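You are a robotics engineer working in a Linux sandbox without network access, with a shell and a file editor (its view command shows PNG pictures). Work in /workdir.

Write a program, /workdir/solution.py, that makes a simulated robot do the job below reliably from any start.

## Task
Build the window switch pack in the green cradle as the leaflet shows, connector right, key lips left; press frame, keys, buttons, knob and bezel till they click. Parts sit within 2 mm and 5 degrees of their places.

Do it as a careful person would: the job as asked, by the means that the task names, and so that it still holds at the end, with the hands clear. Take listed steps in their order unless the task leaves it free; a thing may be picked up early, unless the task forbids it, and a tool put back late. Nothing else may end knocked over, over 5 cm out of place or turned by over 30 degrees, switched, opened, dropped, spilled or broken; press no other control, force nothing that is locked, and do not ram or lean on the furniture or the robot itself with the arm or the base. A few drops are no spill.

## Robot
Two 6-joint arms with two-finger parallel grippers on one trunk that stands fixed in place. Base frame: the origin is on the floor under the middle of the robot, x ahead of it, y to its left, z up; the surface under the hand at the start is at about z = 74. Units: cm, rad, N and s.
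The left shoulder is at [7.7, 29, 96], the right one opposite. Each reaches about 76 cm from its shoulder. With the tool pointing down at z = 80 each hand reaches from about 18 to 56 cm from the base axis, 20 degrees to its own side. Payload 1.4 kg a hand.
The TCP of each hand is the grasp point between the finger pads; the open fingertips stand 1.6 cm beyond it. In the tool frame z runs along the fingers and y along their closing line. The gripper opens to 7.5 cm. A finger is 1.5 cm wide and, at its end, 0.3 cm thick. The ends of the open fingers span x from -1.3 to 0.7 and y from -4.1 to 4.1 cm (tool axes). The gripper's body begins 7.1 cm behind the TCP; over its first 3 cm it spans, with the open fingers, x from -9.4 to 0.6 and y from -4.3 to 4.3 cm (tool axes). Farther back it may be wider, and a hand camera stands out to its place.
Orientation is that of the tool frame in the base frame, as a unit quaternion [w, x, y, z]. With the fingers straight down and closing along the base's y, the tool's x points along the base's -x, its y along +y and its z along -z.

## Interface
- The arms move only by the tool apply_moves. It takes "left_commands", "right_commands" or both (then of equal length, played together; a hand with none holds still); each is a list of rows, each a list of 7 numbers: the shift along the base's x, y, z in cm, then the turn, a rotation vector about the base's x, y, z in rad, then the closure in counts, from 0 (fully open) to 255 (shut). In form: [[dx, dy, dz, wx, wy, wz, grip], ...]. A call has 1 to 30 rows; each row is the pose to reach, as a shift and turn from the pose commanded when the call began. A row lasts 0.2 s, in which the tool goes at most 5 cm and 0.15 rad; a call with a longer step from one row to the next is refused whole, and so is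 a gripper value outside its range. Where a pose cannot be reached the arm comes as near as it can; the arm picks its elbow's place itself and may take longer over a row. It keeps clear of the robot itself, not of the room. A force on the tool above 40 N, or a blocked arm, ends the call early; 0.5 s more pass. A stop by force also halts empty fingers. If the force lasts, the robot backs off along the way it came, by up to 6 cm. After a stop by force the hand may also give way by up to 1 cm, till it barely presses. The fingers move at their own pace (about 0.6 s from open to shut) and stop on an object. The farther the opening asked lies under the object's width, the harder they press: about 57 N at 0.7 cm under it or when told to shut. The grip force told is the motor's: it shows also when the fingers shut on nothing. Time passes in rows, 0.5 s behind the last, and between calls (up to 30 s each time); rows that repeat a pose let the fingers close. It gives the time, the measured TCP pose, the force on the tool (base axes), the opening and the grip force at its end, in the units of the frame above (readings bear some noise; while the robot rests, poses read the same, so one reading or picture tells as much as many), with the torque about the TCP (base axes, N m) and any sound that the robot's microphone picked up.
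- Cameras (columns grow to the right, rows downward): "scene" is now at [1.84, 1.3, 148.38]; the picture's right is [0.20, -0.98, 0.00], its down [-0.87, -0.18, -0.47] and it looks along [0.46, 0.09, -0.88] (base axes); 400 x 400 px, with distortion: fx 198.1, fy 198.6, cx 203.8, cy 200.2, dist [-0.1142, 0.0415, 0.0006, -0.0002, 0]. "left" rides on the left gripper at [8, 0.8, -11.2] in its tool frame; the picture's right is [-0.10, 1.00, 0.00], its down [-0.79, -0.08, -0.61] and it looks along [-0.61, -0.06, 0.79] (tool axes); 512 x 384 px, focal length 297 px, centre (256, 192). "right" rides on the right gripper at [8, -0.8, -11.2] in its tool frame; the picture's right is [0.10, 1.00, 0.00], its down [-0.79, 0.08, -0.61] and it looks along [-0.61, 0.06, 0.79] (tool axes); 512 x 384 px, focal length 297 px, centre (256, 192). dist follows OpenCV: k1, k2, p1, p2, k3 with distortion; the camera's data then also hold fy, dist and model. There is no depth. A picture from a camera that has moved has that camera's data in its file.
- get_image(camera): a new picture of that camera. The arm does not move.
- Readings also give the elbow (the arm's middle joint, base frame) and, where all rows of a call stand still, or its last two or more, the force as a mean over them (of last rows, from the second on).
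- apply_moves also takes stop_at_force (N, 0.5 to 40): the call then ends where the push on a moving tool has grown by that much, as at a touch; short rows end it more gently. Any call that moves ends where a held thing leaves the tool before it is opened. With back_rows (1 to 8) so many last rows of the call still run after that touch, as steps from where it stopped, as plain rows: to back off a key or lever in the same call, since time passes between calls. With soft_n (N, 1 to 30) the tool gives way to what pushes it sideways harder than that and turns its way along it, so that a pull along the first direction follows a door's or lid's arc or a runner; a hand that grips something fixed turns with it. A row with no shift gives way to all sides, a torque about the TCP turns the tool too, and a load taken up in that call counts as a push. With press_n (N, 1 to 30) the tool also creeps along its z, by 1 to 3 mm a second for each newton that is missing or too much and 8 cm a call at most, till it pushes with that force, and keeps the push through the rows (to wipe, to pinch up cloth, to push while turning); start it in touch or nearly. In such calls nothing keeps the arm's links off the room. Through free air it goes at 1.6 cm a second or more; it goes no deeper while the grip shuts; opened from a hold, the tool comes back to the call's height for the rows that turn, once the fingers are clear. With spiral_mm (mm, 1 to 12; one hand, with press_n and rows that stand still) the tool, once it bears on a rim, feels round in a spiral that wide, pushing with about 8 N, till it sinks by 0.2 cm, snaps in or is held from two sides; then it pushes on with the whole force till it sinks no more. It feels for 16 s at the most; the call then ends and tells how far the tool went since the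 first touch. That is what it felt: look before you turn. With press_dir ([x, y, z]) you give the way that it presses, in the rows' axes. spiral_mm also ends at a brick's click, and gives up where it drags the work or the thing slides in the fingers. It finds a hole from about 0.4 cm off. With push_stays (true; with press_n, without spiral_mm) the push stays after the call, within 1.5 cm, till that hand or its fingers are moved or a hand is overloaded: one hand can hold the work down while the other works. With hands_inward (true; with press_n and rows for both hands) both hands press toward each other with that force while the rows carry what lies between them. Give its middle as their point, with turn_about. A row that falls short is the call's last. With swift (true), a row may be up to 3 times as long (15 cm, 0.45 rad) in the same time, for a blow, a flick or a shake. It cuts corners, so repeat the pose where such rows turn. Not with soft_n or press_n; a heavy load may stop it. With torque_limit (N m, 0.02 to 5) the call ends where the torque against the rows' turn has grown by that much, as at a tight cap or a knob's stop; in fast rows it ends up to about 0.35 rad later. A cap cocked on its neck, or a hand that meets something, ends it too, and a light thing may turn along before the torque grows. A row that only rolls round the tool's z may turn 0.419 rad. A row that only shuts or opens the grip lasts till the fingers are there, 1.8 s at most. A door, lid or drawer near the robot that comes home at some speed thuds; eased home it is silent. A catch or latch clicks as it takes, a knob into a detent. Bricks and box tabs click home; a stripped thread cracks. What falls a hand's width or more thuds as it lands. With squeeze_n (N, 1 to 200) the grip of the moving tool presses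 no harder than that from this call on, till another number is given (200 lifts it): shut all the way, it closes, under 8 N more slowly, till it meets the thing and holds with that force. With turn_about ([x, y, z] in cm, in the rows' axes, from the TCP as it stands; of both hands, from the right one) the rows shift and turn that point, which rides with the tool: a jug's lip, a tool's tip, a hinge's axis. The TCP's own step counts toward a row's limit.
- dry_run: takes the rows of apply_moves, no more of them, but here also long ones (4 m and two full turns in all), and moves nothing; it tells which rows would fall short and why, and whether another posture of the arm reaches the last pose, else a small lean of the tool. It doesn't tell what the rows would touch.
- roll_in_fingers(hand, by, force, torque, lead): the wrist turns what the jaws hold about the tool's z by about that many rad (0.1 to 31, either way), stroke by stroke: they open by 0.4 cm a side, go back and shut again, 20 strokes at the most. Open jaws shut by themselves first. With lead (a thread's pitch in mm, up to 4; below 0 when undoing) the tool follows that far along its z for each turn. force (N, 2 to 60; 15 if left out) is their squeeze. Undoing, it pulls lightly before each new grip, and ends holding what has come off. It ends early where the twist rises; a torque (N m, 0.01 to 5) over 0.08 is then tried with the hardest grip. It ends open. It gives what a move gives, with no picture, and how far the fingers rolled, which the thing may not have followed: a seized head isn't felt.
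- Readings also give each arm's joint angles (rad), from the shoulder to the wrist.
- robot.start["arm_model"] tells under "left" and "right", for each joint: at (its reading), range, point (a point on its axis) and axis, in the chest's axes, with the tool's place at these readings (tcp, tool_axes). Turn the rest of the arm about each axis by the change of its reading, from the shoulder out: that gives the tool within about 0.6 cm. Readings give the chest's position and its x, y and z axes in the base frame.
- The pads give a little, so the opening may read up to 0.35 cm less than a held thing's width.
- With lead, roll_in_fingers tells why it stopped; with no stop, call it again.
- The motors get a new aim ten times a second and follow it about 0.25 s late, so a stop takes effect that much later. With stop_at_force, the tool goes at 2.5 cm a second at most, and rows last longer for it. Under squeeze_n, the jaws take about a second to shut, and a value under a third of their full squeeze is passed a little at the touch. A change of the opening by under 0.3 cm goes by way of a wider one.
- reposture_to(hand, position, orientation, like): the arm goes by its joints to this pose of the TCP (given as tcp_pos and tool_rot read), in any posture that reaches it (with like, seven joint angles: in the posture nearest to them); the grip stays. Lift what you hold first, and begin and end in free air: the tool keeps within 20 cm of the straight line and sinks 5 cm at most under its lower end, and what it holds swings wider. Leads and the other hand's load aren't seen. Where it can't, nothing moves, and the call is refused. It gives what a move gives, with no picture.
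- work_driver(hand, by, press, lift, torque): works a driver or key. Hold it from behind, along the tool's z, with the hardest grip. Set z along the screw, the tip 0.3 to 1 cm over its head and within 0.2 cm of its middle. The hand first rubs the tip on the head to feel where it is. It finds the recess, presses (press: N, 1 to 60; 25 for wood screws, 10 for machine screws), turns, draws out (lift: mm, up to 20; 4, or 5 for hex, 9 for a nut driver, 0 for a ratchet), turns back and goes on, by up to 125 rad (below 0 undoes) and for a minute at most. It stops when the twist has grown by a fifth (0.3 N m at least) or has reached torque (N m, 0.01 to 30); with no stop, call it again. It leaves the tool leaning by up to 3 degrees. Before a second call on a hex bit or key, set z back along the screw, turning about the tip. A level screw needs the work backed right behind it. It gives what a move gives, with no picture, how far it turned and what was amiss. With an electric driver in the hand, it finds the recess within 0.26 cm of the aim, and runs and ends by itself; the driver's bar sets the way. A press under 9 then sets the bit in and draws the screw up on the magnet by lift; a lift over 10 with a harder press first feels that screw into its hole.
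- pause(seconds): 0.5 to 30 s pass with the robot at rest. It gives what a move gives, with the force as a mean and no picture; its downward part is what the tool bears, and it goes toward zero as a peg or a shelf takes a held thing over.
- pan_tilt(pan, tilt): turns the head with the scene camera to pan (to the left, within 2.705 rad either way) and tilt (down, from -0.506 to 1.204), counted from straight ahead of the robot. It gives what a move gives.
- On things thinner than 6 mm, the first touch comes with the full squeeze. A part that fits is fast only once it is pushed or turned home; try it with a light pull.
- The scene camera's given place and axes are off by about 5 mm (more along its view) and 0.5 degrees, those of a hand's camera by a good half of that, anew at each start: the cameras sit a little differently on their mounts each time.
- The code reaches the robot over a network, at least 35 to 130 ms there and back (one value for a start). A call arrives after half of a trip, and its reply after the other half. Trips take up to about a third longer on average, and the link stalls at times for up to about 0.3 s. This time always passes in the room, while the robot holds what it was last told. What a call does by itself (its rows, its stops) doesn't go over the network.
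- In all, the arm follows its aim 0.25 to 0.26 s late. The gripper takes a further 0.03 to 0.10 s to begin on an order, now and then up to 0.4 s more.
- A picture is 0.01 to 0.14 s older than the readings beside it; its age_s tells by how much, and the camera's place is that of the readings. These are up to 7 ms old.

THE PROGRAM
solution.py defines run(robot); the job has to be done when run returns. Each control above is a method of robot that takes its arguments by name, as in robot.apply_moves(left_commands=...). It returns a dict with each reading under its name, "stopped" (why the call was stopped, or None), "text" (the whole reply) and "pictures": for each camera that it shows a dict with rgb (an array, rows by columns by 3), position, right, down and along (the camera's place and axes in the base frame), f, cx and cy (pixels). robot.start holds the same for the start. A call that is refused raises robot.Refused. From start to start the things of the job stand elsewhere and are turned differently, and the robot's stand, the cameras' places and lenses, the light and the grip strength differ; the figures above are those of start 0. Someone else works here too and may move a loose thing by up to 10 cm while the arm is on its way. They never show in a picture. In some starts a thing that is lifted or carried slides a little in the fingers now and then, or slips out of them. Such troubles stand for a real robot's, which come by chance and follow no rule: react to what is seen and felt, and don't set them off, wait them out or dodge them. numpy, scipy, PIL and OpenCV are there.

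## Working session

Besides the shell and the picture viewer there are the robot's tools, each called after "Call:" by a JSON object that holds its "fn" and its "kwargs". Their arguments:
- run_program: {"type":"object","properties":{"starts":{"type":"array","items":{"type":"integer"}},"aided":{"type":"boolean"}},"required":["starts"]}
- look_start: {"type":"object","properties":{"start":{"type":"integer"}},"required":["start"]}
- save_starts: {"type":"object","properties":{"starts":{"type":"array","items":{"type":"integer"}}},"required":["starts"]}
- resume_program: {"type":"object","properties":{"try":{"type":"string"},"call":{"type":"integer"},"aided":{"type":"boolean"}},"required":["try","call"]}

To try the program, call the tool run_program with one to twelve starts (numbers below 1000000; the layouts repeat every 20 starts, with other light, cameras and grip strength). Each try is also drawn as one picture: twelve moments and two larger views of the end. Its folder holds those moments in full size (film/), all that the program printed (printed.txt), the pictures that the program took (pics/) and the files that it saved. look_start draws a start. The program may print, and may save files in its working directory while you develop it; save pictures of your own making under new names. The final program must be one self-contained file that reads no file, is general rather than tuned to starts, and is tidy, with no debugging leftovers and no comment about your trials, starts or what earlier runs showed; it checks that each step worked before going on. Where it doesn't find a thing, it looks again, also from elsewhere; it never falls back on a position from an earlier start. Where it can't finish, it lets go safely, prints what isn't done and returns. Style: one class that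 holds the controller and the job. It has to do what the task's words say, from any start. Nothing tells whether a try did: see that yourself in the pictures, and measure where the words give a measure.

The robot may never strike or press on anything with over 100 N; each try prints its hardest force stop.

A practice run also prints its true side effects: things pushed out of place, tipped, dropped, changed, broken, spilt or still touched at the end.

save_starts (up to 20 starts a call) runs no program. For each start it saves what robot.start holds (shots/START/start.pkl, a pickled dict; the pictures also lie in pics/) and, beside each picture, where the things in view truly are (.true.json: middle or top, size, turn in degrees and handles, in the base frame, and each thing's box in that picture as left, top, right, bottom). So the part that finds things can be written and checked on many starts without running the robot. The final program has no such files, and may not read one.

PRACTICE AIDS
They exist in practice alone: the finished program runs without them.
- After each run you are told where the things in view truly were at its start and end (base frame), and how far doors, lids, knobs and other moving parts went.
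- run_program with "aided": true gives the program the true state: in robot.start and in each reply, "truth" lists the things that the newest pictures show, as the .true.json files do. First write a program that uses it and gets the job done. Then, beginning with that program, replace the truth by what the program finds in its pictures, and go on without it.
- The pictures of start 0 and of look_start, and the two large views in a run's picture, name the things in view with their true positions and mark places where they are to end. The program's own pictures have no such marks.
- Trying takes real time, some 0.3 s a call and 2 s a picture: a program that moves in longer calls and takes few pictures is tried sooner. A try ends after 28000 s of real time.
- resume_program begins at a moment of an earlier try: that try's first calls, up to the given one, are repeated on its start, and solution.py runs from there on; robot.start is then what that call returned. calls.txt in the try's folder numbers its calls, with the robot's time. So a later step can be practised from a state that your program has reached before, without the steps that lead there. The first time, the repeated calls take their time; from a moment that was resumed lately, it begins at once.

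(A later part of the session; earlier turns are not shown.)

```bash
cd /workdir/dev; cat src/g_see.py
```

```text
    # ------------------------------------------------------------------------------------------------------ seeing

    def overview(self):
        """A picture from the scene camera, and the pixels in it that the arms may hide."""
        view = picture_view(self.robot.get_image(camera="scene")["pictures"]["scene"])
        return view, np.any([shadowed(view, *self.outline(arm, self.tool(arm))) for arm in self.arms], 0)

    def find_bench(self, choice):
        """Finds the cradle, the mat and the leaflet with the scene camera, which turns if they are not in view.

        choice tells how many of the likeliest places for the cradle have proved wrong.
        """
        for arm in self.arms:
            self.withdraw(arm)
        pan, tilt = self.robot.start["head pan, tilt"]
        for turn in (0, 0.6, -0.6):
            if turn:
                self.note(self.robot.pan_tilt(pan=pan + turn, tilt=tilt))
            view, hidden = self.overview()
            mat = mat_coloured(view.soft) & (view.soft[..., 2] > 90)
            pixels = np.argwhere(ndimage.binary_opening(mat, np.ones((5, 5))))[:, ::-1]
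            if len(pixels) < 800:
                continue
            within = cv2.fillConvexPoly(np.zeros(mat.shape, np.uint8), cv2.convexHull(pixels.astype(np.int32)), 1) > 0
            middle = np.median(on_plane(view, pixels, TABLE), 0)
            for _, place in flat_candidates(view, ["cradle"], middle, 40, hidden & ~mat | ~within)[choice:]:
                facing_away = place[:2, 1] @ place[:2, 3] < 0
                self.bench = node(pose((*place[:2, 3], TABLE), (0, 0, heading(place) + np.pi * facing_away)))
                self.cradle = node(pose((0, 0, PLATE)), self.bench, SHAPES["cradle"], kind="cradle", step=None)
                self.mat, bounds = surroundings(view, self.bench, hidden & ~mat)
                self.things, self.room, self.sightings = [self.cradle], self.room[:1] + bounds, []
                self.promise = self.nearness(self.bench.local[:3, 3], 30)
                self.clutter, self.bare = np.full(self.promise.shape, 0.1), np.zeros(self.promise.shape, bool)
                self.survey(view, hidden)
                return self.calibrate()
        raise Setback("the cradle is not in view")

    def survey(self, view, hidden):
        """Notes where the scene camera shows something on the mat that is not known."""
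        level = np.log(view.soft + 20)
        tint = level - level.mean(2, keepdims=True) * 0.75
        mat = cv2.erode(mat_coloured(view.soft).astype(np.float32), np.ones((3, 3)))[..., None]
        usual = cv2.GaussianBlur(tint * mat, (0, 0), 7) / (cv2.GaussianBlur(mat, (0, 0), 7)[..., None] + 1e-6)
        view.usable = view.usable * ~ndimage.binary_dilation(hidden | silhouettes(view, self.room[:2]), iterations=4)
        self.chart(view, np.clip(norm(tint - usual) * 8 - 1, 0, 1) * ~silhouettes(view, self.things, 4), 150)

    def chart(self, view, surprise, reach):
        """Notes for the cells of the mat in view whether they are bare, and whether something unknown lies there."""
        points = self.cells()[:, :, None] + [(x, y, 0) for x, y in itertools.product(np.linspace(-0.8, 0.8, 5), repeat=2)]
        pixels, depth = project(view, points)
        usable = sample(view.usable, pixels) * (depth > 5) * (depth < reach)
        odd = np.clip(10 * (sample(np.float32(surprise), pixels) * usable).mean(2) - 0.3, 0, 1)
        whole = usable.min(2) > 0.5
        self.clutter = np.where(whole, odd, np.maximum(self.clutter, odd))
        self.bare[whole] = (sample(tones(view.soft)[..., 0], pixels).mean(2) - odd)[whole] > 0.93

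    def calibration_slopes(self, arm, joints):
        """The hand's pose, and how it changes on the bench with each arm's zero and stand errors and the bench's place."""
        tool, slopes = arm.stand @ chain(arm.links, joints)[0], np.zeros((6, 25))

        def rigid(pivot):
            return np.block([[np.eye(3), np.cross(np.eye(3), tool[:3, 3] - pivot).T], [np.zeros((3, 3)), np.eye(3)]])

        first = 11 * (arm is self.arms[1])
        slopes[:, first:first + 11] = np.c_[jacobian(arm.links, joints, tool[:3, 3]), rigid(arm.links.base)[:, :5]]
        slopes[:, 22:] = -rigid(self.bench.local[:3, 3])[:, [0, 1, 5]]
        return tool, np.kron(np.eye(2), tool[:3, :3].T) @ slopes

    def calibrate(self):
        """Fits the arms' errors and the bench's place to the hand poses that the pictures have shown."""
        stiffness = np.array([0.01, 0.015, 0.02, 0.04, 0.04, 0.04, 0.3, 0.3, 0.3, 0.012, 0.012] * 2 + [1.2, 1.2, 0.04]) ** -2
        for _ in range(3):
            state = np.r_[*(np.r_[arm.zero, arm.stand_error] for arm in self.arms),
                          (self.bench.local - self.bench.prior)[:2, 3], offset(self.bench.prior, self.bench.local)[5]]
            information, pull = np.diag(stiffness), -stiffness * state
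            for arm, joints, seen, certainty in self.sightings[:16] + self.sightings[16:][-50:]:
                tool, slopes = self.calibration_slopes(arm, joints + arm.zero)
                miss = offset(tool, self.bench.local @ seen)
                if len(self.sightings) > 10:
                    certainty = certainty / (1 + miss @ certainty @ miss / 30)
                information += slopes.T @ certainty @ slopes
                pull += slopes.T @ certainty @ miss
            self.doubt = np.linalg.inv(information)
            step = self.doubt @ pull
            for arm, change in zip(self.arms, (step[:11], step[11:22])):
                arm.zero, arm.stand_error = arm.zero + change[:6], arm.stand_error + change[6:]
                arm.stand = pose(arm.links.base + arm.stand_error[:3], (*arm.stand_error[3:], 0)) @ pose(-arm.links.base)
            self.bench.local = pose((*step[22:24], 0)) @ self.bench.local @ pose(turn=(0, 0, step[24]))

    def hand_nodes(self, arm):
        """The hand as a node that pictures may correct, with its fingers, its palm and what it holds."""
        arm.trim = np.eye(4)
        slopes = self.calibration_slopes(arm, arm.joints)[1]
        arm.hand = node(self.tool(arm), sigma=np.sqrt(np.diag(slopes @ self.doubt @ slopes.T) + HAND_SIGMA ** 2))
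        gap = arm.gap if arm.held else arm.opening
        arm.fingers = [node(pose((0, side * gap / 2, 0)), arm.hand, shape) for side, shape in zip(BOTH, FINGERS)]
        if arm.held:
            arm.held.parent = arm.hand
        return arm.fingers + [node(np.eye(4), arm.hand, PALM)]

    def picture(self, arm):
        """A picture from the hand's camera. Its place tells the joints' readings, which may still have changed."""
        view = picture_view(self.robot.get_image(camera=arm.name)["pictures"][arm.name], arm.gains)
        arm.gains, arm.joints = view.gains, solve_joints(arm.links, view.local @ inverse(arm.mount.prior))[0]
        view.usable[288:] = 0
        return view

    def attach(self, arm, view):
        """Puts the view on the hand, and masks the fingers, the other arm, the robot's chest and the leaflet."""
        if len(arm.views) < 4 and not arm.held and arm.opening > 2:
            self.fit_mount(arm, view)
        view.parent, view.local = arm.hand, arm.mount.local
        other = self.other(arm)
        view.usable = view.usable * ~silhouettes(view, arm.fingers + other.fingers, 2)
        view.usable *= ~shadowed(view, *arm_spheres(other.links, self.tool(other), other.joints), self.room[:2])

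    def relocate(self, thing, views, scene):
        """Fits a thing that may have moved from several starts, and keeps what agrees best with all the views."""
        origin, sigma, best = thing.local, thing.sigma, (-1,)
        starts = [(np.eye(4), (3, 2)), (np.eye(4), (10, 4, 2))]
        for own in (view for view in views if view.parent is thing.parent):
            tip, camera = moved(inverse(origin), [FINGERTIP, own.local[:3, 3]])
            starts[1:1] = [(pose(unit(camera - tip) * shift), (3, 2)) for shift in (0.25, -0.25, 0.5, -0.5) * (len(views) - 1)]
            starts += [(pose(tip, origin[1, :3] * turn) @ pose(-tip), (10, 4, 2)) for turn in (0.12, -0.12, 0.3, -0.3)]
        for k, (change, reaches) in enumerate(starts):
            thing.local = thing.prior = origin @ change
            result = fit([(view, thing) for view in views], [thing], scene, reaches)
            weights = np.minimum(result.count, 20)
            score = result.share @ weights / (weights.sum() + 1) - 0.05 * (k > 0) - 0.05 * (reaches[0] > 6)
            best = (score, thing.local, thing.prior, thing.sigma) if score > best[0] else best
            if best[0] > (0.6 if result.count.sum() > 120 else 0.8):
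                break
            thing.sigma = np.maximum(sigma, thing.play)
        _, thing.local, thing.prior, thing.sigma = best

    def fit_mount(self, arm, view):
        """Finds how the camera sits on the hand, from the fingers in its first pictures."""
        fingers = [node(finger.local, shape=finger.shape) for finger in arm.fingers]
        arm.views.append((Record(**{**vars(view), "local": np.eye(4), "parent": arm.mount}), fingers))
        fit([(arm.views[-1][0], finger) for finger in fingers], [arm.mount], fingers, (14, 5, 3) if len(arm.views) == 1 else (3,))
        for reach in (2, 1.5):
            found = [probes(old, finger, pair) for old, pair in arm.views for finger in pair]
            adjust([match(probe, reach) for probe in found if probe], [arm.mount], 0.3 + 0.4 * reach)

    def look(self, arms, focus=()):
        """Takes a picture with each arm's camera and corrects the hands and the things in view by them.

        Each thing that was compared gets, as its share, how much of its outline was found.
        """
        views = [self.picture(arm) for arm in arms]
        scene = self.things + [part for arm in self.arms for part in self.hand_nodes(arm)]
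        pairs = []
        for arm, view in zip(arms, views):
            self.attach(arm, view)
            view.scene = scene
            pairs += [(view, thing) for thing in self.landmarks(view, focus)]
            self.register(arm, [pair for pair in pairs if pair[0] is view and among(self.bench, lineage(pair[1]))], scene)
        free = [thing for thing in self.things if thing.sigma is not None and any(thing is pair[1] for pair in pairs)]
        for thing in free:
            thing.before = thing.prior = thing.local
            if max(thing.sigma[:3]) > 0.12 or among(thing, [arm.held for arm in arms]):
                self.relocate(thing, [view for view, other in pairs if other is thing], scene)
        free = [arm.hand for arm in arms] + free
        result = fit(pairs, free, scene, (3, 1.5, 1.5))
        for thing in self.things:
            mine = [k for k, pair in enumerate(pairs) if pair[1] is thing]
            thing.count = result.count[mine].sum()
            thing.share = result.share[mine] @ result.count[mine] / max(thing.count, 1)
        self.learn(arms, free, result.information)
        return views

    def register(self, arm, pairs, scene):
        """Places the hand roughly by the things on the bench, searching wider while they do not agree."""
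        hand, sigma = arm.hand, arm.hand.sigma
        best = (0.3, hand.local, sigma)
        for widening in (1, 4):
            hand.local, hand.sigma = hand.prior, widening * sigma
            vague = 300 * (norm(hand.sigma[:3]) / 25 + norm(hand.sigma[3:]))
            result = fit(pairs, [hand], scene, (min(2.5 * vague, 60),) * int(vague > 4) + (12, 5) * int(vague > 10) + (4, 2))
            share = result.share @ result.count / (result.count.sum() + 20 * widening) - 0.02 * widening
            best = (share, hand.local, hand.sigma) if share > best[0] else best
            if share > 0.6 or result.count.sum() < 100:
                break
        _, hand.local, hand.sigma = best

    def landmarks(self, view, focus):
        """The things that a picture shows best, and those of special interest."""
        sizes = []
        for thing in self.things:
            pixels, depth = project(view, moved(world(thing), thing.shape.mids[::3]))
            visible = sample(view.usable, pixels) * (depth > 2) * (depth < 45)
            sizes.append(visible.sum() / max(depth.mean(), 10) ** 2 + among(thing, focus))
        return [self.things[k] for k in np.argsort(sizes)[::-1][:9] if sizes[k] > 0.008]

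    def learn(self, arms, free, information):
        """Keeps what a fit has shown: how sure the things' places are now, and where the hands truly were."""
        prior = np.concatenate([np.square(item.sigma) for item in free]) ** -1
        doubt = np.linalg.inv(information + np.diag(prior))
        for thing, sigma in list(zip(free, np.sqrt(np.diag(doubt)).reshape(-1, 6)))[len(arms):]:
            if thing.share > (0.5 if thing.lit else 0.3):
                least = np.repeat([1, 1 / norm(thing.shape.high)], 3) * (0.1 if self.is_loose(thing) else 0.03)
                thing.sigma = np.minimum(thing.sigma, np.maximum(1.5 * sigma, least))
            else:
                thing.local = thing.before
        seen = [inverse(self.bench.local) @ arm.hand.local for arm in self.arms]
        for k, arm in enumerate(arms):
            own = slice(6 * k, 6 * k + 6)
            gained = (np.linalg.inv(doubt[own, own]) - np.diag(prior[own])) / 3
            certainty = gained @ np.linalg.inv(np.eye(6) + np.diag(HAND_SIGMA ** 2) @ gained)
            joints = arm.joints + FLEX * weight_torques(arm.links, arm.joints) - BACKLASH * arm.lead
            if all(old[0] is not arm or np.abs(old[1] - joints).max() > 0.08 for old in self.sightings[-6:]):
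                self.sightings.append((arm, joints, seen[arm is self.arms[1]], certainty))
        self.calibrate()
        for arm, local in zip(self.arms, seen):
            arm.hand.local = self.bench.local @ local
            if among(arm, arms):
                arm.trim = inverse(self.tool(arm)) @ arm.hand.local

    def missing(self):
        kinds = STANDS + [step.kind for step in STEPS]
        for thing in self.built + [thing for thing in self.things if not among(thing, self.built)]:
            if thing.kind in kinds:
                kinds.remove(thing.kind)
        return kinds

    def take_stock(self, view):
        """Forgets the things that the picture does not show where they were, and looks for those not known."""
        gone = [thing for thing in self.things if thing.share < 0.4 and thing.count >= 14 and self.is_loose(thing)
                or thing.share < 0.3 and thing.count >= 60 and thing.kind in STANDS]
        for thing in gone:
            self.forget(thing)
        view.scene = [thing for thing in view.scene if not among(thing, gone)]
        self.spot_large(view, LONG + STANDS[:1])
        self.spot_large(view, STANDS[1:])
        self.chart(view, self.spot_small(view), 45)

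    def is_loose(self, thing):
        return thing.step is None and thing.parent is self.bench and thing.kind not in STANDS + ["cradle"]

    def new_thing(self, kind, place, sigma=None):
        return node(inverse(self.bench.local) @ place, self.bench, SHAPES[kind], sigma, kind=kind, step=None, share=0, count=0, play=0)

    def refine(self, view, thing, reaches):
        result = fit([(view, thing)], [thing], view.scene, reaches)
        thing.share, thing.count = result.share[0], result.count[0]
        return thing

    def spot_large(self, view, kinds):
        if not set(kinds) & set(self.missing()):
            return
        hidden = silhouettes(view, [thing for thing in self.things if thing.kind not in STANDS + ["cradle"] * (kinds[0] in LONG)
                                    or thing.kind in STANDS and kinds[0] in STANDS])
        middle, found = on_plane(view, np.array([256.0, 130]), TABLE), []
        for kind, place in flat_candidates(view, [kind for kind in kinds if kind in self.missing()], middle, 30, hidden):
            sight = place[:3, 3] - world(view)[:3, 3]
            for height, rise, lean in [(0, 0.012, 0.002), (1.15, 0.15, 0.004), (0.6, 0.5, 0.08)][:1 if kind in STANDS else 3]:
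                top = place[:3, 3] + sight / sight[2] * (height + 0.6 * SHAPES[kind].high[2] - 1.2)
                start = pose((*top[:2], TABLE + height), place[:3, :3])
                thing = self.refine(view, self.new_thing(kind, start, leeway(start, 1, 0.1, rise, lean)), (12, 5, 4, 3))
                if thing.share > 0.45:
                    self.turn_right_way(view, thing)
                    found.append(self.refine(view, thing, (4, 3, 1.5)))
                if not 0.25 < thing.share < 0.9:
                    break
        for thing in sorted(found, key=lambda thing: -thing.share):
            taken = any(norm(world(old)[:2, 3] - world(thing)[:2, 3]) < 2.5 for old in self.things if old.kind in kinds)
            plausible = thing.share > 0.7 and thing.count > 45 and self.on_mat(world(thing)[:3, 3], -1)
            if plausible and thing.kind in self.missing() and not taken:
                thing.sigma = leeway(thing.local, 0.2, 0.02, *[0.2, 0.03] * (thing.kind in LONG))
                self.things.append(thing)
                view.scene.append(thing)

    def turn_right_way(self, view, thing):
        """Turns a nearly symmetric thing by half a turn if the picture says so; returns how clearly (cm2) it speaks."""
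        twin = node(thing.local @ pose(turn=(0, 0, np.pi)), thing.parent, thing.shape)
        fits = colour_fits(view, view.usable, [thing, twin], moved(world(thing), (0, 0, thing.shape.high[2] / 2)))
        if fits[1][0] > fits[0][0] + 0.03:
            thing.local = thing.prior = twin.local
        return abs(fits[1][0] - fits[0][0])

    def spot_small(self, view):
        """Adds the small parts that the picture shows; returns what is still unexplained in it."""
        surprise = surprises(view, view.scene)
        for kinds, pixel, radius in colour_patches(view, surprise):
            middle = on_plane(view, pixel, TABLE + 0.8)
            distance = norm(middle - world(view)[:3, 3])
            column, row = pixel.astype(int)
            plausible = (0.4 if len(kinds) > 1 else 0.2) < radius * distance / view.focal < 1.8
            if plausible and distance < 42 and self.on_mat(middle, -2) and surprise[row - 1:row + 2, column - 1:column + 2].any():
                thing = self.identify(view, surprise, kinds, middle)
                if thing:
                    self.things.append(thing)
                    view.scene.append(thing)
                    surprise = surprise * ~silhouettes(view, [thing], 2)
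        return surprise

    def on_mat(self, points, margin):
        """Whether points lie over the mat and in front of the leaflet."""
        beyond = np.abs(moved(inverse(self.bench.local), points)[..., :2] - self.mat.mean(0)) - np.ptp(self.mat, axis=0) / 2
        at_leaflet = moved(inverse(world(self.room[1])), points)
        return (beyond.max(-1) < -margin) & ((at_leaflet[..., 1] < -margin) | (np.abs(at_leaflet[..., 0]) > 21.5 + margin))

    def identify(self, view, surprise, kinds, middle):
        """The small part, and the way it lies, that explains the picture best around a point; None if none does."""
        best = None
        for tumbled in (False, True):
            guesses = [self.new_thing(kind, resting(kind, rotation((0, 0, yaw)) @ lie, (*middle[:2], TABLE)))
                       for kind in kinds for lie, period in LIES[kind.split()[-1]][tumbled:None if tumbled else 1]
                       for yaw in np.radians(np.arange(0, period, 15))]
            fits = colour_fits(view, surprise, guesses, middle, 8)
            for thing, (gain, right_tone, shift) in sorted(zip(guesses, fits), key=lambda pair: -pair[1][0])[:2 + 2 * len(kinds)]:
                place = pose(shift) @ world(thing)
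                whole = sample(view.usable, project(view, moved(place, box_corners(thing.shape)))[0]).mean()
                if whole < 0.8 or right_tone < 0.6:
                    continue
                thing = self.refine(view, self.new_thing(thing.kind, place, leeway(place, 0.25, 0.2)), (3, 2, 1.5))
                centre = moved(world(thing), (thing.shape.low + thing.shape.high) / 2)
                (gain, thing.error, _), = colour_fits(view, surprise, [thing], centre)
                thing.merit = gain * (0.5 + thing.share) * (0.85 if tumbled else 1)
                if thing.share > 0.7 and thing.count >= 12 and gain > 0.25 and distance_to(self.things, centre) > 0.25:
                    best = thing if best is None or thing.merit > best.merit else best
            if best and best.share > 0.88:
                break
        return best

    def view_point(self, point, distance=30, pixel=(256, 85), arms=None, avoid=None):
        """Brings a hand's camera over a point, looking down as steeply as it can, and returns that arm.

        avoid collects the directions that the point has been seen from; a new one is preferred.
        """
        options = []
        for arm in arms or [arm for arm in self.arms if not arm.held]:
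            tools, sights, cost = self.vantages(arm, point, distance, pixel)
            if len(tools):
                cost += 2 * np.arccos(sights[:, 2]) + 0.5 * (self.separation(arm, tools) < 0)
                for sight in avoid or []:
                    cost += 2 * np.exp(-(norm(sights - sight) / 0.4) ** 2)
                options.append((cost.min(), arm, tools[cost.argmin()], sights[cost.argmin()]))
        if not options:
            return None
        _, arm, tool, sight = min(options, key=lambda option: option[0])
        if avoid is not None:
            avoid.append(sight)
        centres, radii = self.outline(self.other(arm), self.tool(self.other(arm)))
        if (norm(np.cross(centres - point, sight)) - radii).min() < 0.45 * distance:
            self.withdraw(self.other(arm))
        arm.opening = (6, 3, 5, 4, NARROW)[len(arm.views)]
        self.travel(arm, tool)
        return arm

    def calibrate_arms(self):
        """Shows the cradle to each hand's camera from several sides."""
        for arm in sorted(self.arms, key=lambda arm: norm(arm.links.base - self.bench.local[:3, 3])):
            sights, good = [], 0
            for distance, pixel in [(24, (256, 85)), (19, (256, 85)), (27, (95, 120)), (27, (417, 120))] * 2:
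                if good < 4 and self.view_point(world(self.cradle)[:3, 3], distance, pixel, [arm], sights):
                    kept = len(self.sightings)
                    view, = self.look([arm], [self.cradle])
                    if self.cradle.share > 0.45:
                        good += 1
                        self.take_stock(view)
                    else:
                        del self.sightings[kept:]
                        self.calibrate()
            if good < 2:
                raise Setback(f"the {arm.name} hand's camera does not find the cradle")

    def search(self, done, views=16):
        """Looks over the mat until done() holds, each time where something unknown is likeliest to lie."""
        sights = []
        for k in range(views):
            if done():
                break
            if k % 4 == 0:
                for arm in self.arms[:k]:
                    self.withdraw(arm)
                self.survey(*self.overview())
            cells = self.cells()
            interest = ndimage.gaussian_filter(self.clutter * self.on_mat(cells, 1.5) + 0.002, 1.5, mode="constant")
            point = cells.reshape(-1, 3)[(np.sqrt(interest) * self.promise).argmax()]
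            self.promise *= 1 - 0.7 * self.nearness(point, 7)
            arm = self.view_point(point, avoid=sights)
            del sights[:-2]
            if arm:
                self.take_stock(*self.look([arm]))
        return done()

    def nearness(self, point, radius):
        """For each cell of the mat: 1 near the point, falling to 0 beyond the radius."""
        return self.on_mat(self.cells(), 0) / (1 + (norm((self.cells() - point)[..., :2]) / radius) ** 4)

    def cells(self):
        """A grid of points over the mat."""
        x, y = np.meshgrid(*(np.arange(low + 1, high, 2) for low, high in self.mat.T))
        return moved(self.bench.local, np.stack([x, y, np.ones_like(x)], -1))

    def forget(self, thing):
        """Drops a thing from the map; the next search begins around where it was."""
        near = self.nearness(world(thing)[:3, 3], 11)
        self.promise, self.clutter = np.maximum(self.promise, 1.5 * near), np.maximum(self.clutter, 0.1 * near)
        self.things = self.besides(thing)
```

```bash
cd /workdir/dev; cat src/h_plan.py; cat tap.py e13.py ed.py
```

```text
    # ---------------------------------------------------------------------------------------------------- planning

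    def seat(self, step):
        """Where a part belongs, given where the part that guides it has been seen."""
        base = world(self.base_of(step))
        return pose((*base[:2, 3], TABLE), (0, 0, heading(base))) @ step.seat

    def base_of(self, step):
        return next(thing for thing in [self.cradle] + self.built if thing.kind == step.base)

    def besides(self, thing):
        return [other for other in self.things if other is not thing]

    def posture_costs(self, arm, tools, care=1):
        """How badly the arm stands at tool poses near the table; a stretched arm moves less exactly."""
        cost = np.full(tools.shape[:-2], np.inf)
        possible = (tools[..., 2, 2] < -0.6) & (tools[..., 2, 0] < 0.68)
        if possible.any():
            _, slack, bend = self.reach(arm, tools[possible])
            reached = (slack > 0.05) & (bend > 0.33)
            possible[possible] = reached
            room = self.clearance(arm, tools[possible])
            cost[possible] = (care * 0.25 / bend[reached] ** 2 + 3 * np.maximum(0.25 - slack[reached], 0)
                              + np.maximum(1.3 - room, 0) + np.where(room > 0.2, 0, np.inf))
        return cost + care * (tools[..., 2, 0] + 0.2) ** 2

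    def finger_room(self, tool, width, obstacles):
        """The opening that leaves the fingers most room between the part and the obstacles, and that room."""
        openings = np.minimum(width + np.array([0.35, 0.6, 0.9, 1.3, 1.8]), OPEN)
        points = np.array([moved(tool, finger_points(opening)) for opening in openings])
        rooms = np.minimum(distance_to(obstacles, points).min(1), (openings - width) / 2)
        return openings[(rooms + 0.02 * openings).argmax()], rooms.max()

    def rests_for(self, thing):
        """Poses in which a part could be put down: on bare mat or, for the flat parts, on the rails."""
        others, cells = self.besides(thing), self.cells()
        bare = (self.bare | (distance_to([thing], cells) < 2.5) | (distance_to(others, cells) < 2.5)) & self.on_mat(cells, 1)
        spots = self.random.permutation(cells[ndimage.binary_erosion(bare) & (distance_to(others, cells) > 3.3)])
        tumbled = thing.kind not in LONG and world(thing)[2, 2] < 0.8
        turns = [resting(thing.kind, rotation((0, 0, yaw)) @ lie, (0, 0, 0)) for yaw in np.radians(np.arange(0, 360, 15))
                 for lie in [np.eye(3), ON_SIDE, ON_SIDE.T, ON_END, ON_END.T, ON_TOP][:6 if tumbled else 1]]
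        rests = (np.array([pose((*spot[:2], TABLE)) for spot in spots]).reshape(-1, 1, 4, 4) @ turns).reshape(-1, 4, 4)
        if thing.kind in LONG:
            footprint = np.array([(x, y, 0.5) for x in np.linspace(thing.shape.low[0], thing.shape.high[0], 12) for y in (-3, -1, 1, 3)])
            points = carried(rests, footprint)
            index = (moved(inverse(self.bench.local), points)[..., 1::-1] - self.mat[0, ::-1] - 1) / 2
            free = ndimage.map_coordinates(bare, np.moveaxis(index, -1, 0), order=0) & (distance_to(others, points - (0, 0, 0.3)) > 1)
            on_rails = [world(rails) @ pose((0, y, rails.shape.high[2]), (0, 0, yaw)) for rails in others for y in (-3.5, 0, 3.5)
                        for yaw in (0, np.pi) if rails.kind == "rails"]
            on_rails = [rest for rest in on_rails if distance_to([other for other in others if other.kind != "rails"], moved(rest, footprint)).min() > 1]
            return np.array(on_rails + list(self.random.permutation(rests[free.all(1)])[:800]))
        return self.random.permutation(rests)[:4000 if tumbled else 800]

    def plan(self, thing, step):
        """Which arm takes a part and how; and, unless it can be built in so, where it is put down for a new grip."""
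        grips = grips_on(thing.kind)

        def costs(places, care=1):
            tools = places[:, None] @ grips.tools
            lowest = tools[..., 2, 3] + FINGER_END * tools[..., 2, 2] - FINGER_HALF * np.abs(tools[..., 2, 0])
            return np.stack([self.posture_costs(arm, tools, care) + np.where(lowest > TABLE - 0.06, 0, np.inf) for arm in self.arms], 1)

        place = raised(world(thing), max(0, TABLE - moved(world(thing), box_corners(thing.shape))[:, 2].min()))
        taking = costs(place[None])[0] + grips.costs
        for arm, tool in self.failures:
            alike = np.exp(-((place @ grips.tools - tool) ** 2 @ (8, 8, 8, 0.1)).sum(1))
            taking[int(arm is self.arms[1])] += alike
        obstacles = self.besides(thing)
        for k in np.flatnonzero(np.isfinite(taking).any(0)):
            room = self.finger_room(place @ grips.tools[k], grips.widths[k], obstacles)[1]
            taking[:, k] += 3 * max(0.5 - room, 0) + 20 * max(0.1 - room, 0)
        direct = costs(self.seat(step)[None], 3)[0] + np.where(grips.final, 0, np.inf)
        onward, rests = direct, []
        if (taking + direct).min() > direct.min() + REGRIP and len(rests := self.rests_for(thing)):
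            at_rest = costs(rests)
            for _ in range(4):
                via = REGRIP + at_rest + (at_rest + grips.costs + onward).min((1, 2), keepdims=True)
                onward = np.minimum(direct, via.min(0))
        side, k = np.unravel_index((taking + onward).argmin(), taking.shape)
        if np.isinf(taking[side, k] + onward[side, k]):
            return None
        rest = None if onward[side, k] == direct[side, k] else rests[via[:, side, k].argmin()]
        return Record(thing=thing, arm=self.arms[side], grip=grips.tools[k], width=grips.widths[k], rest=rest,
                      cost=taking[side, k] + onward[side, k])


# ======== DEV HARNESS
import pickle, time, traceback, re, os
LOG=open('log.txt','w')
np.set_printoptions(precision=2,suppress=True,linewidth=220)
def L(*a): print(*a,file=LOG,flush=True)
USUAL=re.compile(r"(left|right)_(tcp_pos|tool_rot|ft_force|mean force|torque|finger_gap|grip_force|joint angles|elbow)|stopped|text|time|chest|head pan|pictures|taken|truth|(left|right) joints allow")
class Tap:
    def __init__(s,robot):
        s.r=robot; s.start=robot.start; s.Refused=robot.Refused; s.n=0; s.f=open('calls.pkl','wb'); pickle.dump(('start',{},dict(robot.start)),s.f); s.t=0; s.odd=[]
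    def mark(s,tag,**kw): pickle.dump(('mark',dict(kw,tag=tag),None),s.f); s.f.flush()
    def __getattr__(s,name):
        def call(**kw):
            s.n+=1
            out=getattr(s.r,name)(**kw); o=dict(out)
            o['pictures']={c:{**p,'rgb':None} for c,p in (out.get('pictures') or {}).items()}; o['n']=s.n
            pickle.dump((name,kw,o),s.f); s.f.flush(); s.t=out.get('time',s.t)
            if out.get('truth'): s.truth=out['truth']
            odd={k:v for k,v in out.items() if not USUAL.match(k)}
            if out.get('stopped'): odd['stopped']=out['stopped']
            if odd and not (name=='dry_run' and not any('short' in k for k in odd)): L('   !',s.n,name,str(odd)[:300]); s.odd.append(odd)
            return out
        return call
NAMES={'dark grey housing':'housing','green circuit board':'board','silicone key pad':'pad','white guide frame':'frame','grey trim bezel':'bezel','orange pusher':'pusher','silver window key':'silver key','black window key':'black key','red push button':'red button','green push button':'green button','blue push button':'blue button','black mirror knob':'knob'}
def mm(a,b): return (offset(a,b)*[10,10,10,57.3,57.3,57.3]).round(1)
def desc(t): return f"{t.kind}@{t.local[:3,3].round(1)}{np.degrees(heading(t.local)):.0f}/{np.degrees(np.arccos(np.clip(t.local[2,2],-1,1))):.0f} s{t.share:.2f}x{t.count:.0f}"
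class Dev(SwitchPackBuilder):
    def snapshot(s,tag,views):
        s.robot.mark(tag,n=s.robot.n,cams=[world(v) for v in views],bench=s.bench.local,mat=s.mat,leaflet=s.room[1].local,things=[dict(kind=t.kind,pose=world(t),share=t.share,count=t.count,sigma=t.sigma,held=t.parent is not s.bench,built=t.step is not None) for t in s.things],
            arms=[dict(hand=a.hand.local,mount=a.mount.local,gap=a.gap if a.held else a.opening,zero=a.zero,joints=a.joints,lead=a.lead,opening=a.opening) for a in s.arms])
    def look(s,arms,focus=()):
        t=time.process_time(); v=super().look(arms,focus); s.snapshot('look',v)
        L(f' look#{s.robot.n} t={s.robot.t} cpu={time.process_time()-t:.1f}',*[f'{a.name[0]}{mm(np.eye(4),a.trim)}' for a in arms],' '.join(f"{'*'*among(t,focus)}{t.kind[:3]}{t.share:.2f}" for t in s.things if t.count and (among(t,focus) or t.share<.6)),*[f'held{mm(a.held.prior,a.held.local)}' for a in arms if a.held]); return v
    def plan(s,t,st):
        p=super().plan(t,st); L('plan',desc(t),p and (p.arm.name,round(-np.degrees(np.arcsin((world(t)@p.grip)[2,0]))),round(float(p.cost),1),p.rest is not None)); return p
    def settle(s,arm,target,point,m,tries=8):
        n=s.robot.n;e=lambda:((moved(s.tool(arm),point)-moved(target,point))*10).round(1);a=e();r=super().settle(arm,target,point,m,tries);L(f'   settle#{n}',a,*([s.robot.n-n,e()] if s.robot.n>n else []),round(r,1));return r
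    def rel(s,arm,step): return mm(s.seat(step),s.tool(arm)@arm.held.local)
    def take_stock(s,view):
        t=time.process_time(); old=list(s.things); super().take_stock(view); s.snapshot('stock',[view])
        for x in old:
            if not among(x,s.things): L('   - lost',desc(x))
        for x in s.things:
            if not among(x,old): L('   + new',desc(x),f"e{getattr(x,'error',0):.2f} m{getattr(x,'merit',0):.2f}")
        if time.process_time()-t>.2: L(f'   stock cpu={time.process_time()-t:.1f}')
import builtins
def print(*a,**k):
    if 'file' in k: return builtins.print(*a,**k)
    L('PRINT',*a)
class Dev2(Dev):
    def tr(s,th):
        c=[x for x in getattr(s.robot,'__dict__').get('truth',[]) if NAMES.get(x['name'])==th.kind]
        if c: x=min(c,key=lambda x:norm(x['centre']-world(th)[:3,3]));return x['centre'],x['yaw'],x['tilt'],x['foot_top_z']
    def build_in(s,step): L('=====',step.kind,s.robot.n,s.robot.t);s.step=step;return super().build_in(step)
    def align(s,arm,step,sc): super().align(arm,step,sc);L('sunk',s.robot.n,s.rel(arm,step))
    def press(s,arm,T,p,f): r=super().press(arm,T,p,f);L('press',f,s.robot.n,((moved(s.tool(arm),p)-moved(T,p))@s.bench.local[:3,:3]*10).round(1));return r
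    def take_hold(s,arm,plan): super().take_hold(arm,plan);L('gap',s.robot.n,arm.gap,plan.width,mm(inverse(plan.grip),arm.held.local))
    def seat_error(s,th,st): e=super().seat_error(th,st);L('seat',mm(s.seat(st),world(th)),round(th.share,2),s.tr(th));return e
    def tap(s,th,spot,f): L('TAP',th.kind,spot,f);return super().tap(th,spot,f)
    def view_point(s,p,*a,**k): r=super().view_point(p,*a,**k);L('  view',moved(inverse(s.bench.local),p)[:2].round(),r and r.name);return r
    def survey(s,v,h): super().survey(v,h);s.robot.mark('survey',n=s.robot.n,clutter=s.clutter,promise=s.promise,bare=s.bare)
def run(robot):
    t=Tap(robot); b=Dev2(t)
    try: b.build();builtins.print(len(b.built),b.snaps,b.pops)
    except Exception: L(traceback.format_exc()); builtins.print('EXC',len(b.built))
"tiny source editing helpers: put(file,text) replaces top-level defs / methods by name; sub(file,a,b)"
import re,glob
def path(f): return glob.glob(f'/workdir/dev/src/{f}*.py')[0] if len(f)==1 else f
def span(s,name,ind):
    m=re.search(rf'^{ind}def {name}\(',s,re.M)
    if not m: return None
    e=re.search(rf'\n\n+(?= {{0,{len(ind)}}}\S)',s[m.start():])
    return m.start(),(m.start()+e.start() if e else len(s.rstrip('\n')))
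def put(f,text):
    p=path(f);s=open(p).read();text=text.strip('\n');ind=re.match(' *',text).group();last=None
    for d in re.split(rf'\n\n+(?={ind}def )',text):
        name=re.match(r' *def (\w+)',d).group(1);sp=span(s,name,ind);gap='\n\n' if ind else '\n\n\n'
        if sp: s=s[:sp[0]]+d+s[sp[1]:]
        elif last: e=span(s,last,ind)[1]; s=s[:e]+gap+d+s[e:]
        else: s=s.rstrip('\n')+gap+d+'\n'
        last=name
    open(p,'w').write(s)
def drop(f,*names):
    p=path(f);s=open(p).read()
    for n in names:
        a,b=span(s,n,'') or span(s,n,'    '); s=s[:a].rstrip('\n')+s[b:]
    open(p,'w').write(s)
def sub(f,a,b):
    p=path(f);s=open(p).read();assert s.count(a)==1,(a,s.count(a));open(p,'w').write(s.replace(a,b))
```

```bash
cd /workdir/dev; cat src/i_job.py
```

```text
    # ---------------------------------------------------------------------------------------------------- handling

    def set_fingers(self, arm, opening):
        """Opens or shuts the fingers while friction holds the arm where it is."""
        arm.opening = opening
        self.send(arm, [arm.joints + 0.3 * arm.lead * self.friction(arm, arm.joints)] * 5)

    def aiming(self, arm, target, point, side, turn, lean):
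        """The way a point of the hand goes per cm of height when the shoulder alone lifts it, and a measure for settle
        that tells how far from the target the hand would come down that way.
        """
        way = jacobian(arm.links, self.readings_for(arm, target), moved(target, point))[:3, 1]
        measure = np.diag([1 / side, 1 / side, 0, 1 / lean, 1 / lean, 1 / turn])
        measure[:2, 2] = -way[:2] / way[2] / side
        return way / way[2], measure

    def sink(self, arm, point, height, tries=1):
        """Lowers a point of the hand to a height by the shoulder alone, which leaves the other joints where they are."""
        for _ in range(tries):
            place, shoulder = moved(self.tool(arm), point), np.eye(6)[1]
            depth = place[2] - height
            if depth < 0.1:
                break
            arm.lead[1] = 1
            start = arm.joints + arm.lead * self.friction(arm, arm.joints) * (0.5, 1, 0, 0.25, 0.5, 0.5)
            turn = -depth / jacobian(arm.links, arm.joints, place)[2, 1]
            self.send(arm, [start + shoulder * (arm.drag[0] / 2 + turn * part) for part in [*eased(depth / 0.15), 1]])

    def press(self, arm, target, point, force):
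        """Moves straight to the target, bears down with a point of the hand and eases off; all joints give way evenly.

        Returns how far the point has stayed above its target.
        """
        tools = line_between(self.tool(arm), target, 0.2)
        loads = np.r_[np.zeros(len(tools)), np.linspace(0, force, 2 + int(force / 3))[1:], force]
        aims, last = [], arm.joints
        for tool, load in zip([*tools, *[target] * len(loads)], loads):
            joints = self.readings_for(arm, tool)
            lever = jacobian(arm.links, joints, moved(tool, point))[2]
            arm.lead, last = np.clip(arm.lead + (joints - last) / 0.002, -1, 1), joints
            aims.append(joints + arm.lead * self.friction(arm, joints) * (0.5, 1, 1, 1, 0.5, 0.5) - lever * load / STIFFNESS)
        self.send(arm, aims)
        self.send(arm, [(aims[-1] + arm.joints) / 2, arm.joints])
        return (moved(self.tool(arm), point) - moved(target, point))[2]

    def lift_off(self, arm, height):
        self.glide(arm, raised(self.tool(arm), height), 0.7)

    def inspect(self, plan):
        """Brings the open hand over a part and looks at it from there; tells whether it lies as the plan assumes."""
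        arm, thing, planned = plan.arm, plan.thing, world(plan.thing)
        arm.opening, _ = self.finger_room(planned @ plan.grip, plan.width, self.besides(thing))
        self.travel(arm, raised(planned @ plan.grip, 2.6))
        thing.sigma = np.maximum(thing.sigma, leeway(thing.local, 0.3, 0.05))
        view, = self.look([arm], [thing])
        if thing.kind in LONG and thing.share > 0.5:
            self.turn_right_way(view, thing)
        self.take_stock(view)
        if among(thing, self.things) and thing.share < 0.5:
            self.forget(thing)
        change = offset(planned, world(thing))
        return among(thing, self.things) and norm(change[:3]) < 1.2 and norm(change[3:]) < 0.3

    def pick(self, plan):
        """Takes the part that the hand is over, and lifts it."""
        arm, thing = plan.arm, plan.thing
        target = world(thing) @ plan.grip
        self.failures.append((arm, target))
        opening, room = self.finger_room(target, plan.width, self.besides(thing))
        top = moved(world(thing), box_corners(thing.shape))[:, 2].max()
        above = np.clip(top + 0.3 - moved(target, finger_points(0))[:, 2].min(), 0.6, 1.4)
        way, measure = self.aiming(arm, target, FINGERTIP, np.clip(0.4 * room, 0.07, 0.2), 0.04, 0.05)
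        arm.opening = opening
        for hover in (raised(target, above), pose(0.15 * way) @ target):
            self.glide(arm, hover)
            self.settle(arm, hover, FINGERTIP, measure, 3)
        self.sink(arm, FINGERTIP, moved(target, FINGERTIP)[2], 3)
        self.set_fingers(arm, 0)
        if not self.grips(arm, plan.width):
            self.set_fingers(arm, opening)
            self.lift_off(arm, 3)
            raise Setback(f"the fingers have not caught the {thing.kind}")
        self.take_hold(arm, plan)
        self.lift_off(arm, 1.5)
        beneath = self.room[0].shape.high[0] + 1 - moved(self.tool(arm) @ thing.local, box_corners(thing.shape))[:, 0].min()
        if beneath > 0:
            self.glide(arm, pose((beneath, 0, 0)) @ self.tool(arm))
        self.check_hold(arm, [arm])
        self.failures.pop()

    def grips(self, arm, width):
        return abs(arm.gap + 0.1 - width) < 0.35

    def take_hold(self, arm, plan):
        """Hangs the part on the hand, squared and centred by the fingers."""
        thing, meant = plan.thing, inverse(plan.grip)
        found = inverse(self.tool(arm)) @ world(thing) @ plan.grip
        shift = moved(found, FINGERTIP) * (1, 0, 1)
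        thing.local = pose(shift, rotvec(found[:3, :3]) * (0, 1, 0)) @ pose(-FINGERTIP) @ meant
        squeezed = np.abs(thing.local[1, :3]) > 0.9
        thing.play = np.r_[np.where(squeezed, 0.03, 0.15), np.where(squeezed, 0.05, 0.015)]
        thing.parent, thing.lit, thing.width, arm.held = arm.hand, thing.kind in LONG, plan.width, thing

    def check_hold(self, arm, arms, focus=(), looseness=1.0):
        """Measures how the part sits in the fingers."""
        thing = arm.held
        thing.sigma = thing.play * looseness
        if self.grips(arm, thing.width):
            self.look(arms, [thing, *focus])
        if not self.grips(arm, thing.width) or thing.share < 0.3 and thing.count > 10:
            raise Setback(f"the {thing.kind} has slipped")

    def let_go(self, arm):
        """Opens the fingers as far as there is room and lifts the hand; the part belongs to the bench again."""
        thing, arm.held = arm.held, None
        thing.parent, thing.local = self.bench, inverse(self.bench.local) @ self.tool(arm) @ thing.local
        thing.lit, thing.play = True, 0
        self.set_fingers(arm, self.finger_room(self.tool(arm), thing.width, self.besides(thing))[0])
        self.lift_off(arm, 3)

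    def put_down(self, arm, rest):
        """Puts the held part down for a new grip."""
        thing = arm.held
        target = rest @ inverse(thing.local)
        self.travel(arm, raised(target, 1.5))
        self.check_hold(arm, [arm], looseness=0.3)
        corners = moved(thing.local, box_corners(thing.shape))
        ground = moved(rest, box_corners(thing.shape))[:, 2].min()
        self.glide(arm, raised(target, ground + 0.1 - moved(target, corners)[:, 2].min()), 0.3)
        self.sink(arm, corners[moved(self.tool(arm), corners)[:, 2].argmin()], ground - 0.15)
        self.let_go(arm)
        thing.local = inverse(self.bench.local) @ pose((*world(thing)[:2, 3], rest[2, 3]), rest[:3, :3])
        thing.sigma = leeway(thing.local, 0.3, 0.08)
        self.take_stock(*self.look([arm], [thing]))

    def fetch(self, step):
        """Gets a part for the step into a hand, held so that it can be built in. Returns that arm."""
        def candidates():
            return [thing for thing in self.things if self.is_loose(thing) and thing.kind == step.kind]

        for _ in range(8):
            if not self.search(candidates):
                raise Setback(f"no {step.kind} is to be seen")
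            plans = [plan for plan in (self.plan(thing, step) for thing in candidates()) if plan]
            if not plans:
                for thing in candidates():
                    self.forget(thing)
                raise Setback(f"the {step.kind} is out of reach")
            plan = min(plans, key=lambda plan: plan.cost)
            if self.inspect(plan):
                self.pick(plan)
                if plan.rest is None:
                    return plan.arm
                self.put_down(plan.arm, plan.rest)
        raise Setback(f"no good grip on the {step.kind}")

    # ---------------------------------------------------------------------------------------------------- building

    def watch(self, worker, point):
        """Brings the other hand's camera to where it sees a point under the worker's hand from the side."""
        arm, tool = self.other(worker), self.tool(worker)
        tools, sights, cost = self.vantages(arm, point, 20, (256, 105), 15000)
        here = self.tool(arm)
        eye = here @ arm.mount.local
        pixel, depth = project(Record(focal=297, centre=np.array([256, 192])), point, eye)
        if depth > 0 and (np.abs(pixel - (256, 100)) < (190, 55)).all():
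            tools, sights = np.concatenate([tools, [here]]), np.vstack([sights, unit(eye[:3, 3] - point)])
            cost = np.r_[cost, 8 * np.log(norm(eye[:3, 3] - point) / 20) ** 2 - 0.3]
        centres, radii = self.outline(worker, raised(tool, -1.5))
        along = np.clip(sights @ (centres - point).T, 0, 25)
        blocked = (radii - norm(point + sights[:, None] * along[..., None] - centres))[:, radii > 1.7].max(1)
        room = np.minimum(self.separation(arm, tools, -2.5), self.separation(arm, tools, 2))
        own_sight = unit(moved(tool, worker.mount.local[:3, 3]) - point)
        cost = (cost + np.maximum(1 - room, 0) + np.maximum(blocked + 1, 0) + 3 * (sights @ own_sight) ** 4
                + 8 * np.maximum(0.5 - sights[:, 2], 0))
        for vantage in tools[np.argsort(cost)[:15]]:
            if np.array_equal(vantage, here) and arm.opening == NARROW:
                return
            if self.is_clear(arm, self.best_route(arm, vantage)):
                arm.opening = NARROW
                return self.travel(arm, vantage, insist=True)

    def seated_tool(self, arm, step, height=0.0):
        """The hand's pose in which the held part is so high over its place."""
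        return raised(self.seat(step), height) @ inverse(arm.held.local)

    def align(self, arm, step, scatter):
        """Brings the held part just over its place by what both cameras show, and lowers it until it should be caught.

        After a miss, scatter (cm) makes it aim a little differently.
        """
        thing, guides = arm.held, [self.cradle, self.base_of(step)]
        aside = pose((*self.random.normal(0, scatter, 2), 0))
        self.watch(arm, self.seat(step)[:3, 3] + (0, 0, step.entry))
        self.check_hold(arm, self.arms, guides)
        if self.reach(arm, self.seated_tool(arm, step))[1] < 0:
            raise Setback(f"the {thing.kind} has turned in the fingers")
        way, measure = self.aiming(arm, self.seated_tool(arm, step, step.entry), thing.local[:3, 3], 0.05,
                                   *((0.009, 0.03) if step.kind in LONG else (0.04, 0.07)))
        for round_number in range(6):
            hover, point = aside @ pose(0.35 * way) @ self.seated_tool(arm, step, step.entry), thing.local[:3, 3]
            miss = moved(hover, point) - moved(self.tool(arm), point)
            if round_number and self.settle(arm, hover, point, measure, 0) < 1.1 + 0.15 * round_number:
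                break
            if miss[2] > 0.3:
                self.lift_off(arm, miss[2] + 0.7)
            if norm(miss) > 0.5 or miss[2] > 0.3:
                self.glide(arm, hover, 0.3)
            self.settle(arm, hover, point, measure, 4)
            self.check_hold(arm, self.arms, guides, 0.3)
        self.sink(arm, thing.local[:3, 3], self.seat(step)[2, 3] + step.entry - 0.2)

    def insert(self, arm, step):
        """Sets the held part into its place, presses it till it clicks if it is to, and lets it go."""
        self.travel(arm, self.seated_tool(arm, step, step.entry + 1.8))
        for attempt in range(4):
            self.align(arm, step, 0.03 * attempt)
            for force in (1, 5, 10, 16):
                high = self.press(arm, self.seated_tool(arm, step), arm.held.local[:3, 3], force)
                entered = high < 0.65 * step.entry
                if self.has_clicked(step) if step.clicks else entered:
                    return self.let_go(arm)
                if force > 1 and not entered:
                    break
            if entered:
                return self.let_go(arm)
            self.lift_off(arm, step.entry + 1.5 - min(high, step.entry))
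        raise Setback(f"the {step.kind} does not go in")

    def has_clicked(self, step):
        """Whether a click has been heard for each part that needs one, up to this step, and none has popped out since."""
        return self.snaps - self.pops >= sum(thing.step.clicks for thing in self.built) + step.clicks

    def tap(self, thing, spot, force):
        """Presses on a spot of a part with the shut fingers."""
        spot = moved(world(thing), spot)
        yaws, pitches = (a.ravel() for a in np.meshgrid(np.radians(np.arange(0, 360, 10)), np.radians(np.arange(0, 46, 5))))
        tips = np.c_[0.4 * np.minimum(pitches / 0.3, 1), 0 * yaws, 0 * yaws + FINGER_END]
        tools = np.array([pose(spot - turn @ tip, turn) for turn, tip in zip(tool_turn(yaws, pitches), tips)])
        points = carried(tools, finger_points(0))
        room = np.where(points[..., 2] > spot[2] + 0.5, distance_to(self.things, points), 1).min(1)
        costs = np.array([self.posture_costs(arm, tools) + 4 * np.maximum(0.5 - room, 0) for arm in self.arms])
        if np.isinf(costs.min()):
            raise Setback(f"no finger reaches the {thing.kind}")
        side, k = np.unravel_index(costs.argmin(), costs.shape)
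        arm, hover = self.arms[side], raised(tools[k], 0.6)
        arm.opening = 0
        self.travel(arm, raised(hover, 1.6))
        self.look([arm], [self.cradle])
        self.glide(arm, hover)
        self.settle(arm, hover, tips[k], np.diag([7, 7, 0, 10, 10, 10]), 3)
        self.press(arm, raised(tools[k], -0.1), tips[k], force)
        self.lift_off(arm, 3)

    def seat_error(self, thing, step):
        """Looks at a part that should be in its place; returns how far from it its corners are, or None if it is not seen."""
        seat = self.seat(step)
        thing.local, thing.sigma = inverse(self.bench.local) @ seat, np.array([0.13, 0.13, 0.3, 0.05, 0.04, 0.03])
        self.look(self.arms, [thing, self.cradle])
        corners = box_corners(thing.shape)
        return moved(inverse(seat) @ world(thing), corners) - corners if thing.share > 0.5 else None

    def secure(self, thing, step):
        """Makes sure that a part which was let go at its place is home, and presses it there if it is not."""
        def is_home():
            return self.has_clicked(step) if step.clicks else error[:, 2].mean() < 0.2 and error[:, 2].max() < 0.35

        if step.clicks and self.has_clicked(step):
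            return
        spots = PRESS_SPOTS[step.kind.split()[-1]]
        for force, spot in [*itertools.product((10, 20) if step.clicks else (3,), spots), (0, None)]:
            error = self.seat_error(thing, step)
            if error is None or norm(error[:, :2]).mean() > 0.3:
                break
            if force and not is_home():
                self.tap(thing, spot, force)
            if is_home():
                return
        raise Setback(f"the {step.kind} is not home")

    def record(self, thing, step):
        """Makes a part that is home a piece of the pack, and drops what it covers from the map."""
        base, seat = self.base_of(step), self.seat(step)
        guides = any(later.base == step.kind for later in STEPS)
        thing.parent, thing.local, thing.step = base, inverse(world(base)) @ seat, step
        thing.sigma = np.array([0.03, 0.03, 0.01, 0.001, 0.001, 0.004]) if guides else None
        covered = [old for old in self.built if old.kind in ("board", "pad") and step.kind == "frame"
                   or old.kind == "pusher" and norm(old.step.seat[:2, 3] - step.seat[:2, 3]) < 0.1]
        self.things = [other for other in self.besides(thing) if not among(other, covered)] + [thing]
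        self.built.append(thing)

    def recover(self):
        """Empties the hands after a setback."""
        self.note(self.robot.pause(seconds=0.5))
        for arm in self.arms:
            thing = arm.held
            if thing and self.grips(arm, thing.width):
                rests = self.rests_for(thing)
                cost = self.posture_costs(arm, rests @ inverse(thing.local)) + 0.03 * norm(rests[:, :3, 3] - self.tool(arm)[:3, 3])
                self.put_down(arm, rests[cost.argmin()])
            elif thing:
                self.hand_nodes(arm)
                self.forget(thing)
                arm.held = None

    def get_ready(self):
        for choice in (0, 1, 0, 2):
            try:
                self.find_bench(choice)
                return self.calibrate_arms()
            except Setback as setback:
                print(f"Looking again: {setback}.")
        raise Setback("the cradle was not found")

    def build_in(self, step):
        for attempt in range(8):
            try:
                if attempt:
                    self.recover()
                arm = self.fetch(step)
                thing = arm.held
                self.insert(arm, step)
                self.secure(thing, step)
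                return self.record(thing, step)
            except (Setback, self.robot.Refused) as setback:
                print(f"Trying again: {setback}.")
        raise Setback(f"the {step.kind} could not be built in")

    def build(self):
        try:
            self.get_ready()
            for step in STEPS:
                self.build_in(step)
            print("The switch pack is built.")
        except (Setback, self.robot.Refused) as setback:
            print(f"Giving up: {setback}. Not done: {', '.join(step.kind for step in STEPS[len(self.built):])}.")
            with contextlib.suppress(Setback, self.robot.Refused):
                self.recover()
        for arm in self.arms:
            with contextlib.suppress(Setback, self.robot.Refused):
                self.withdraw(arm)
```

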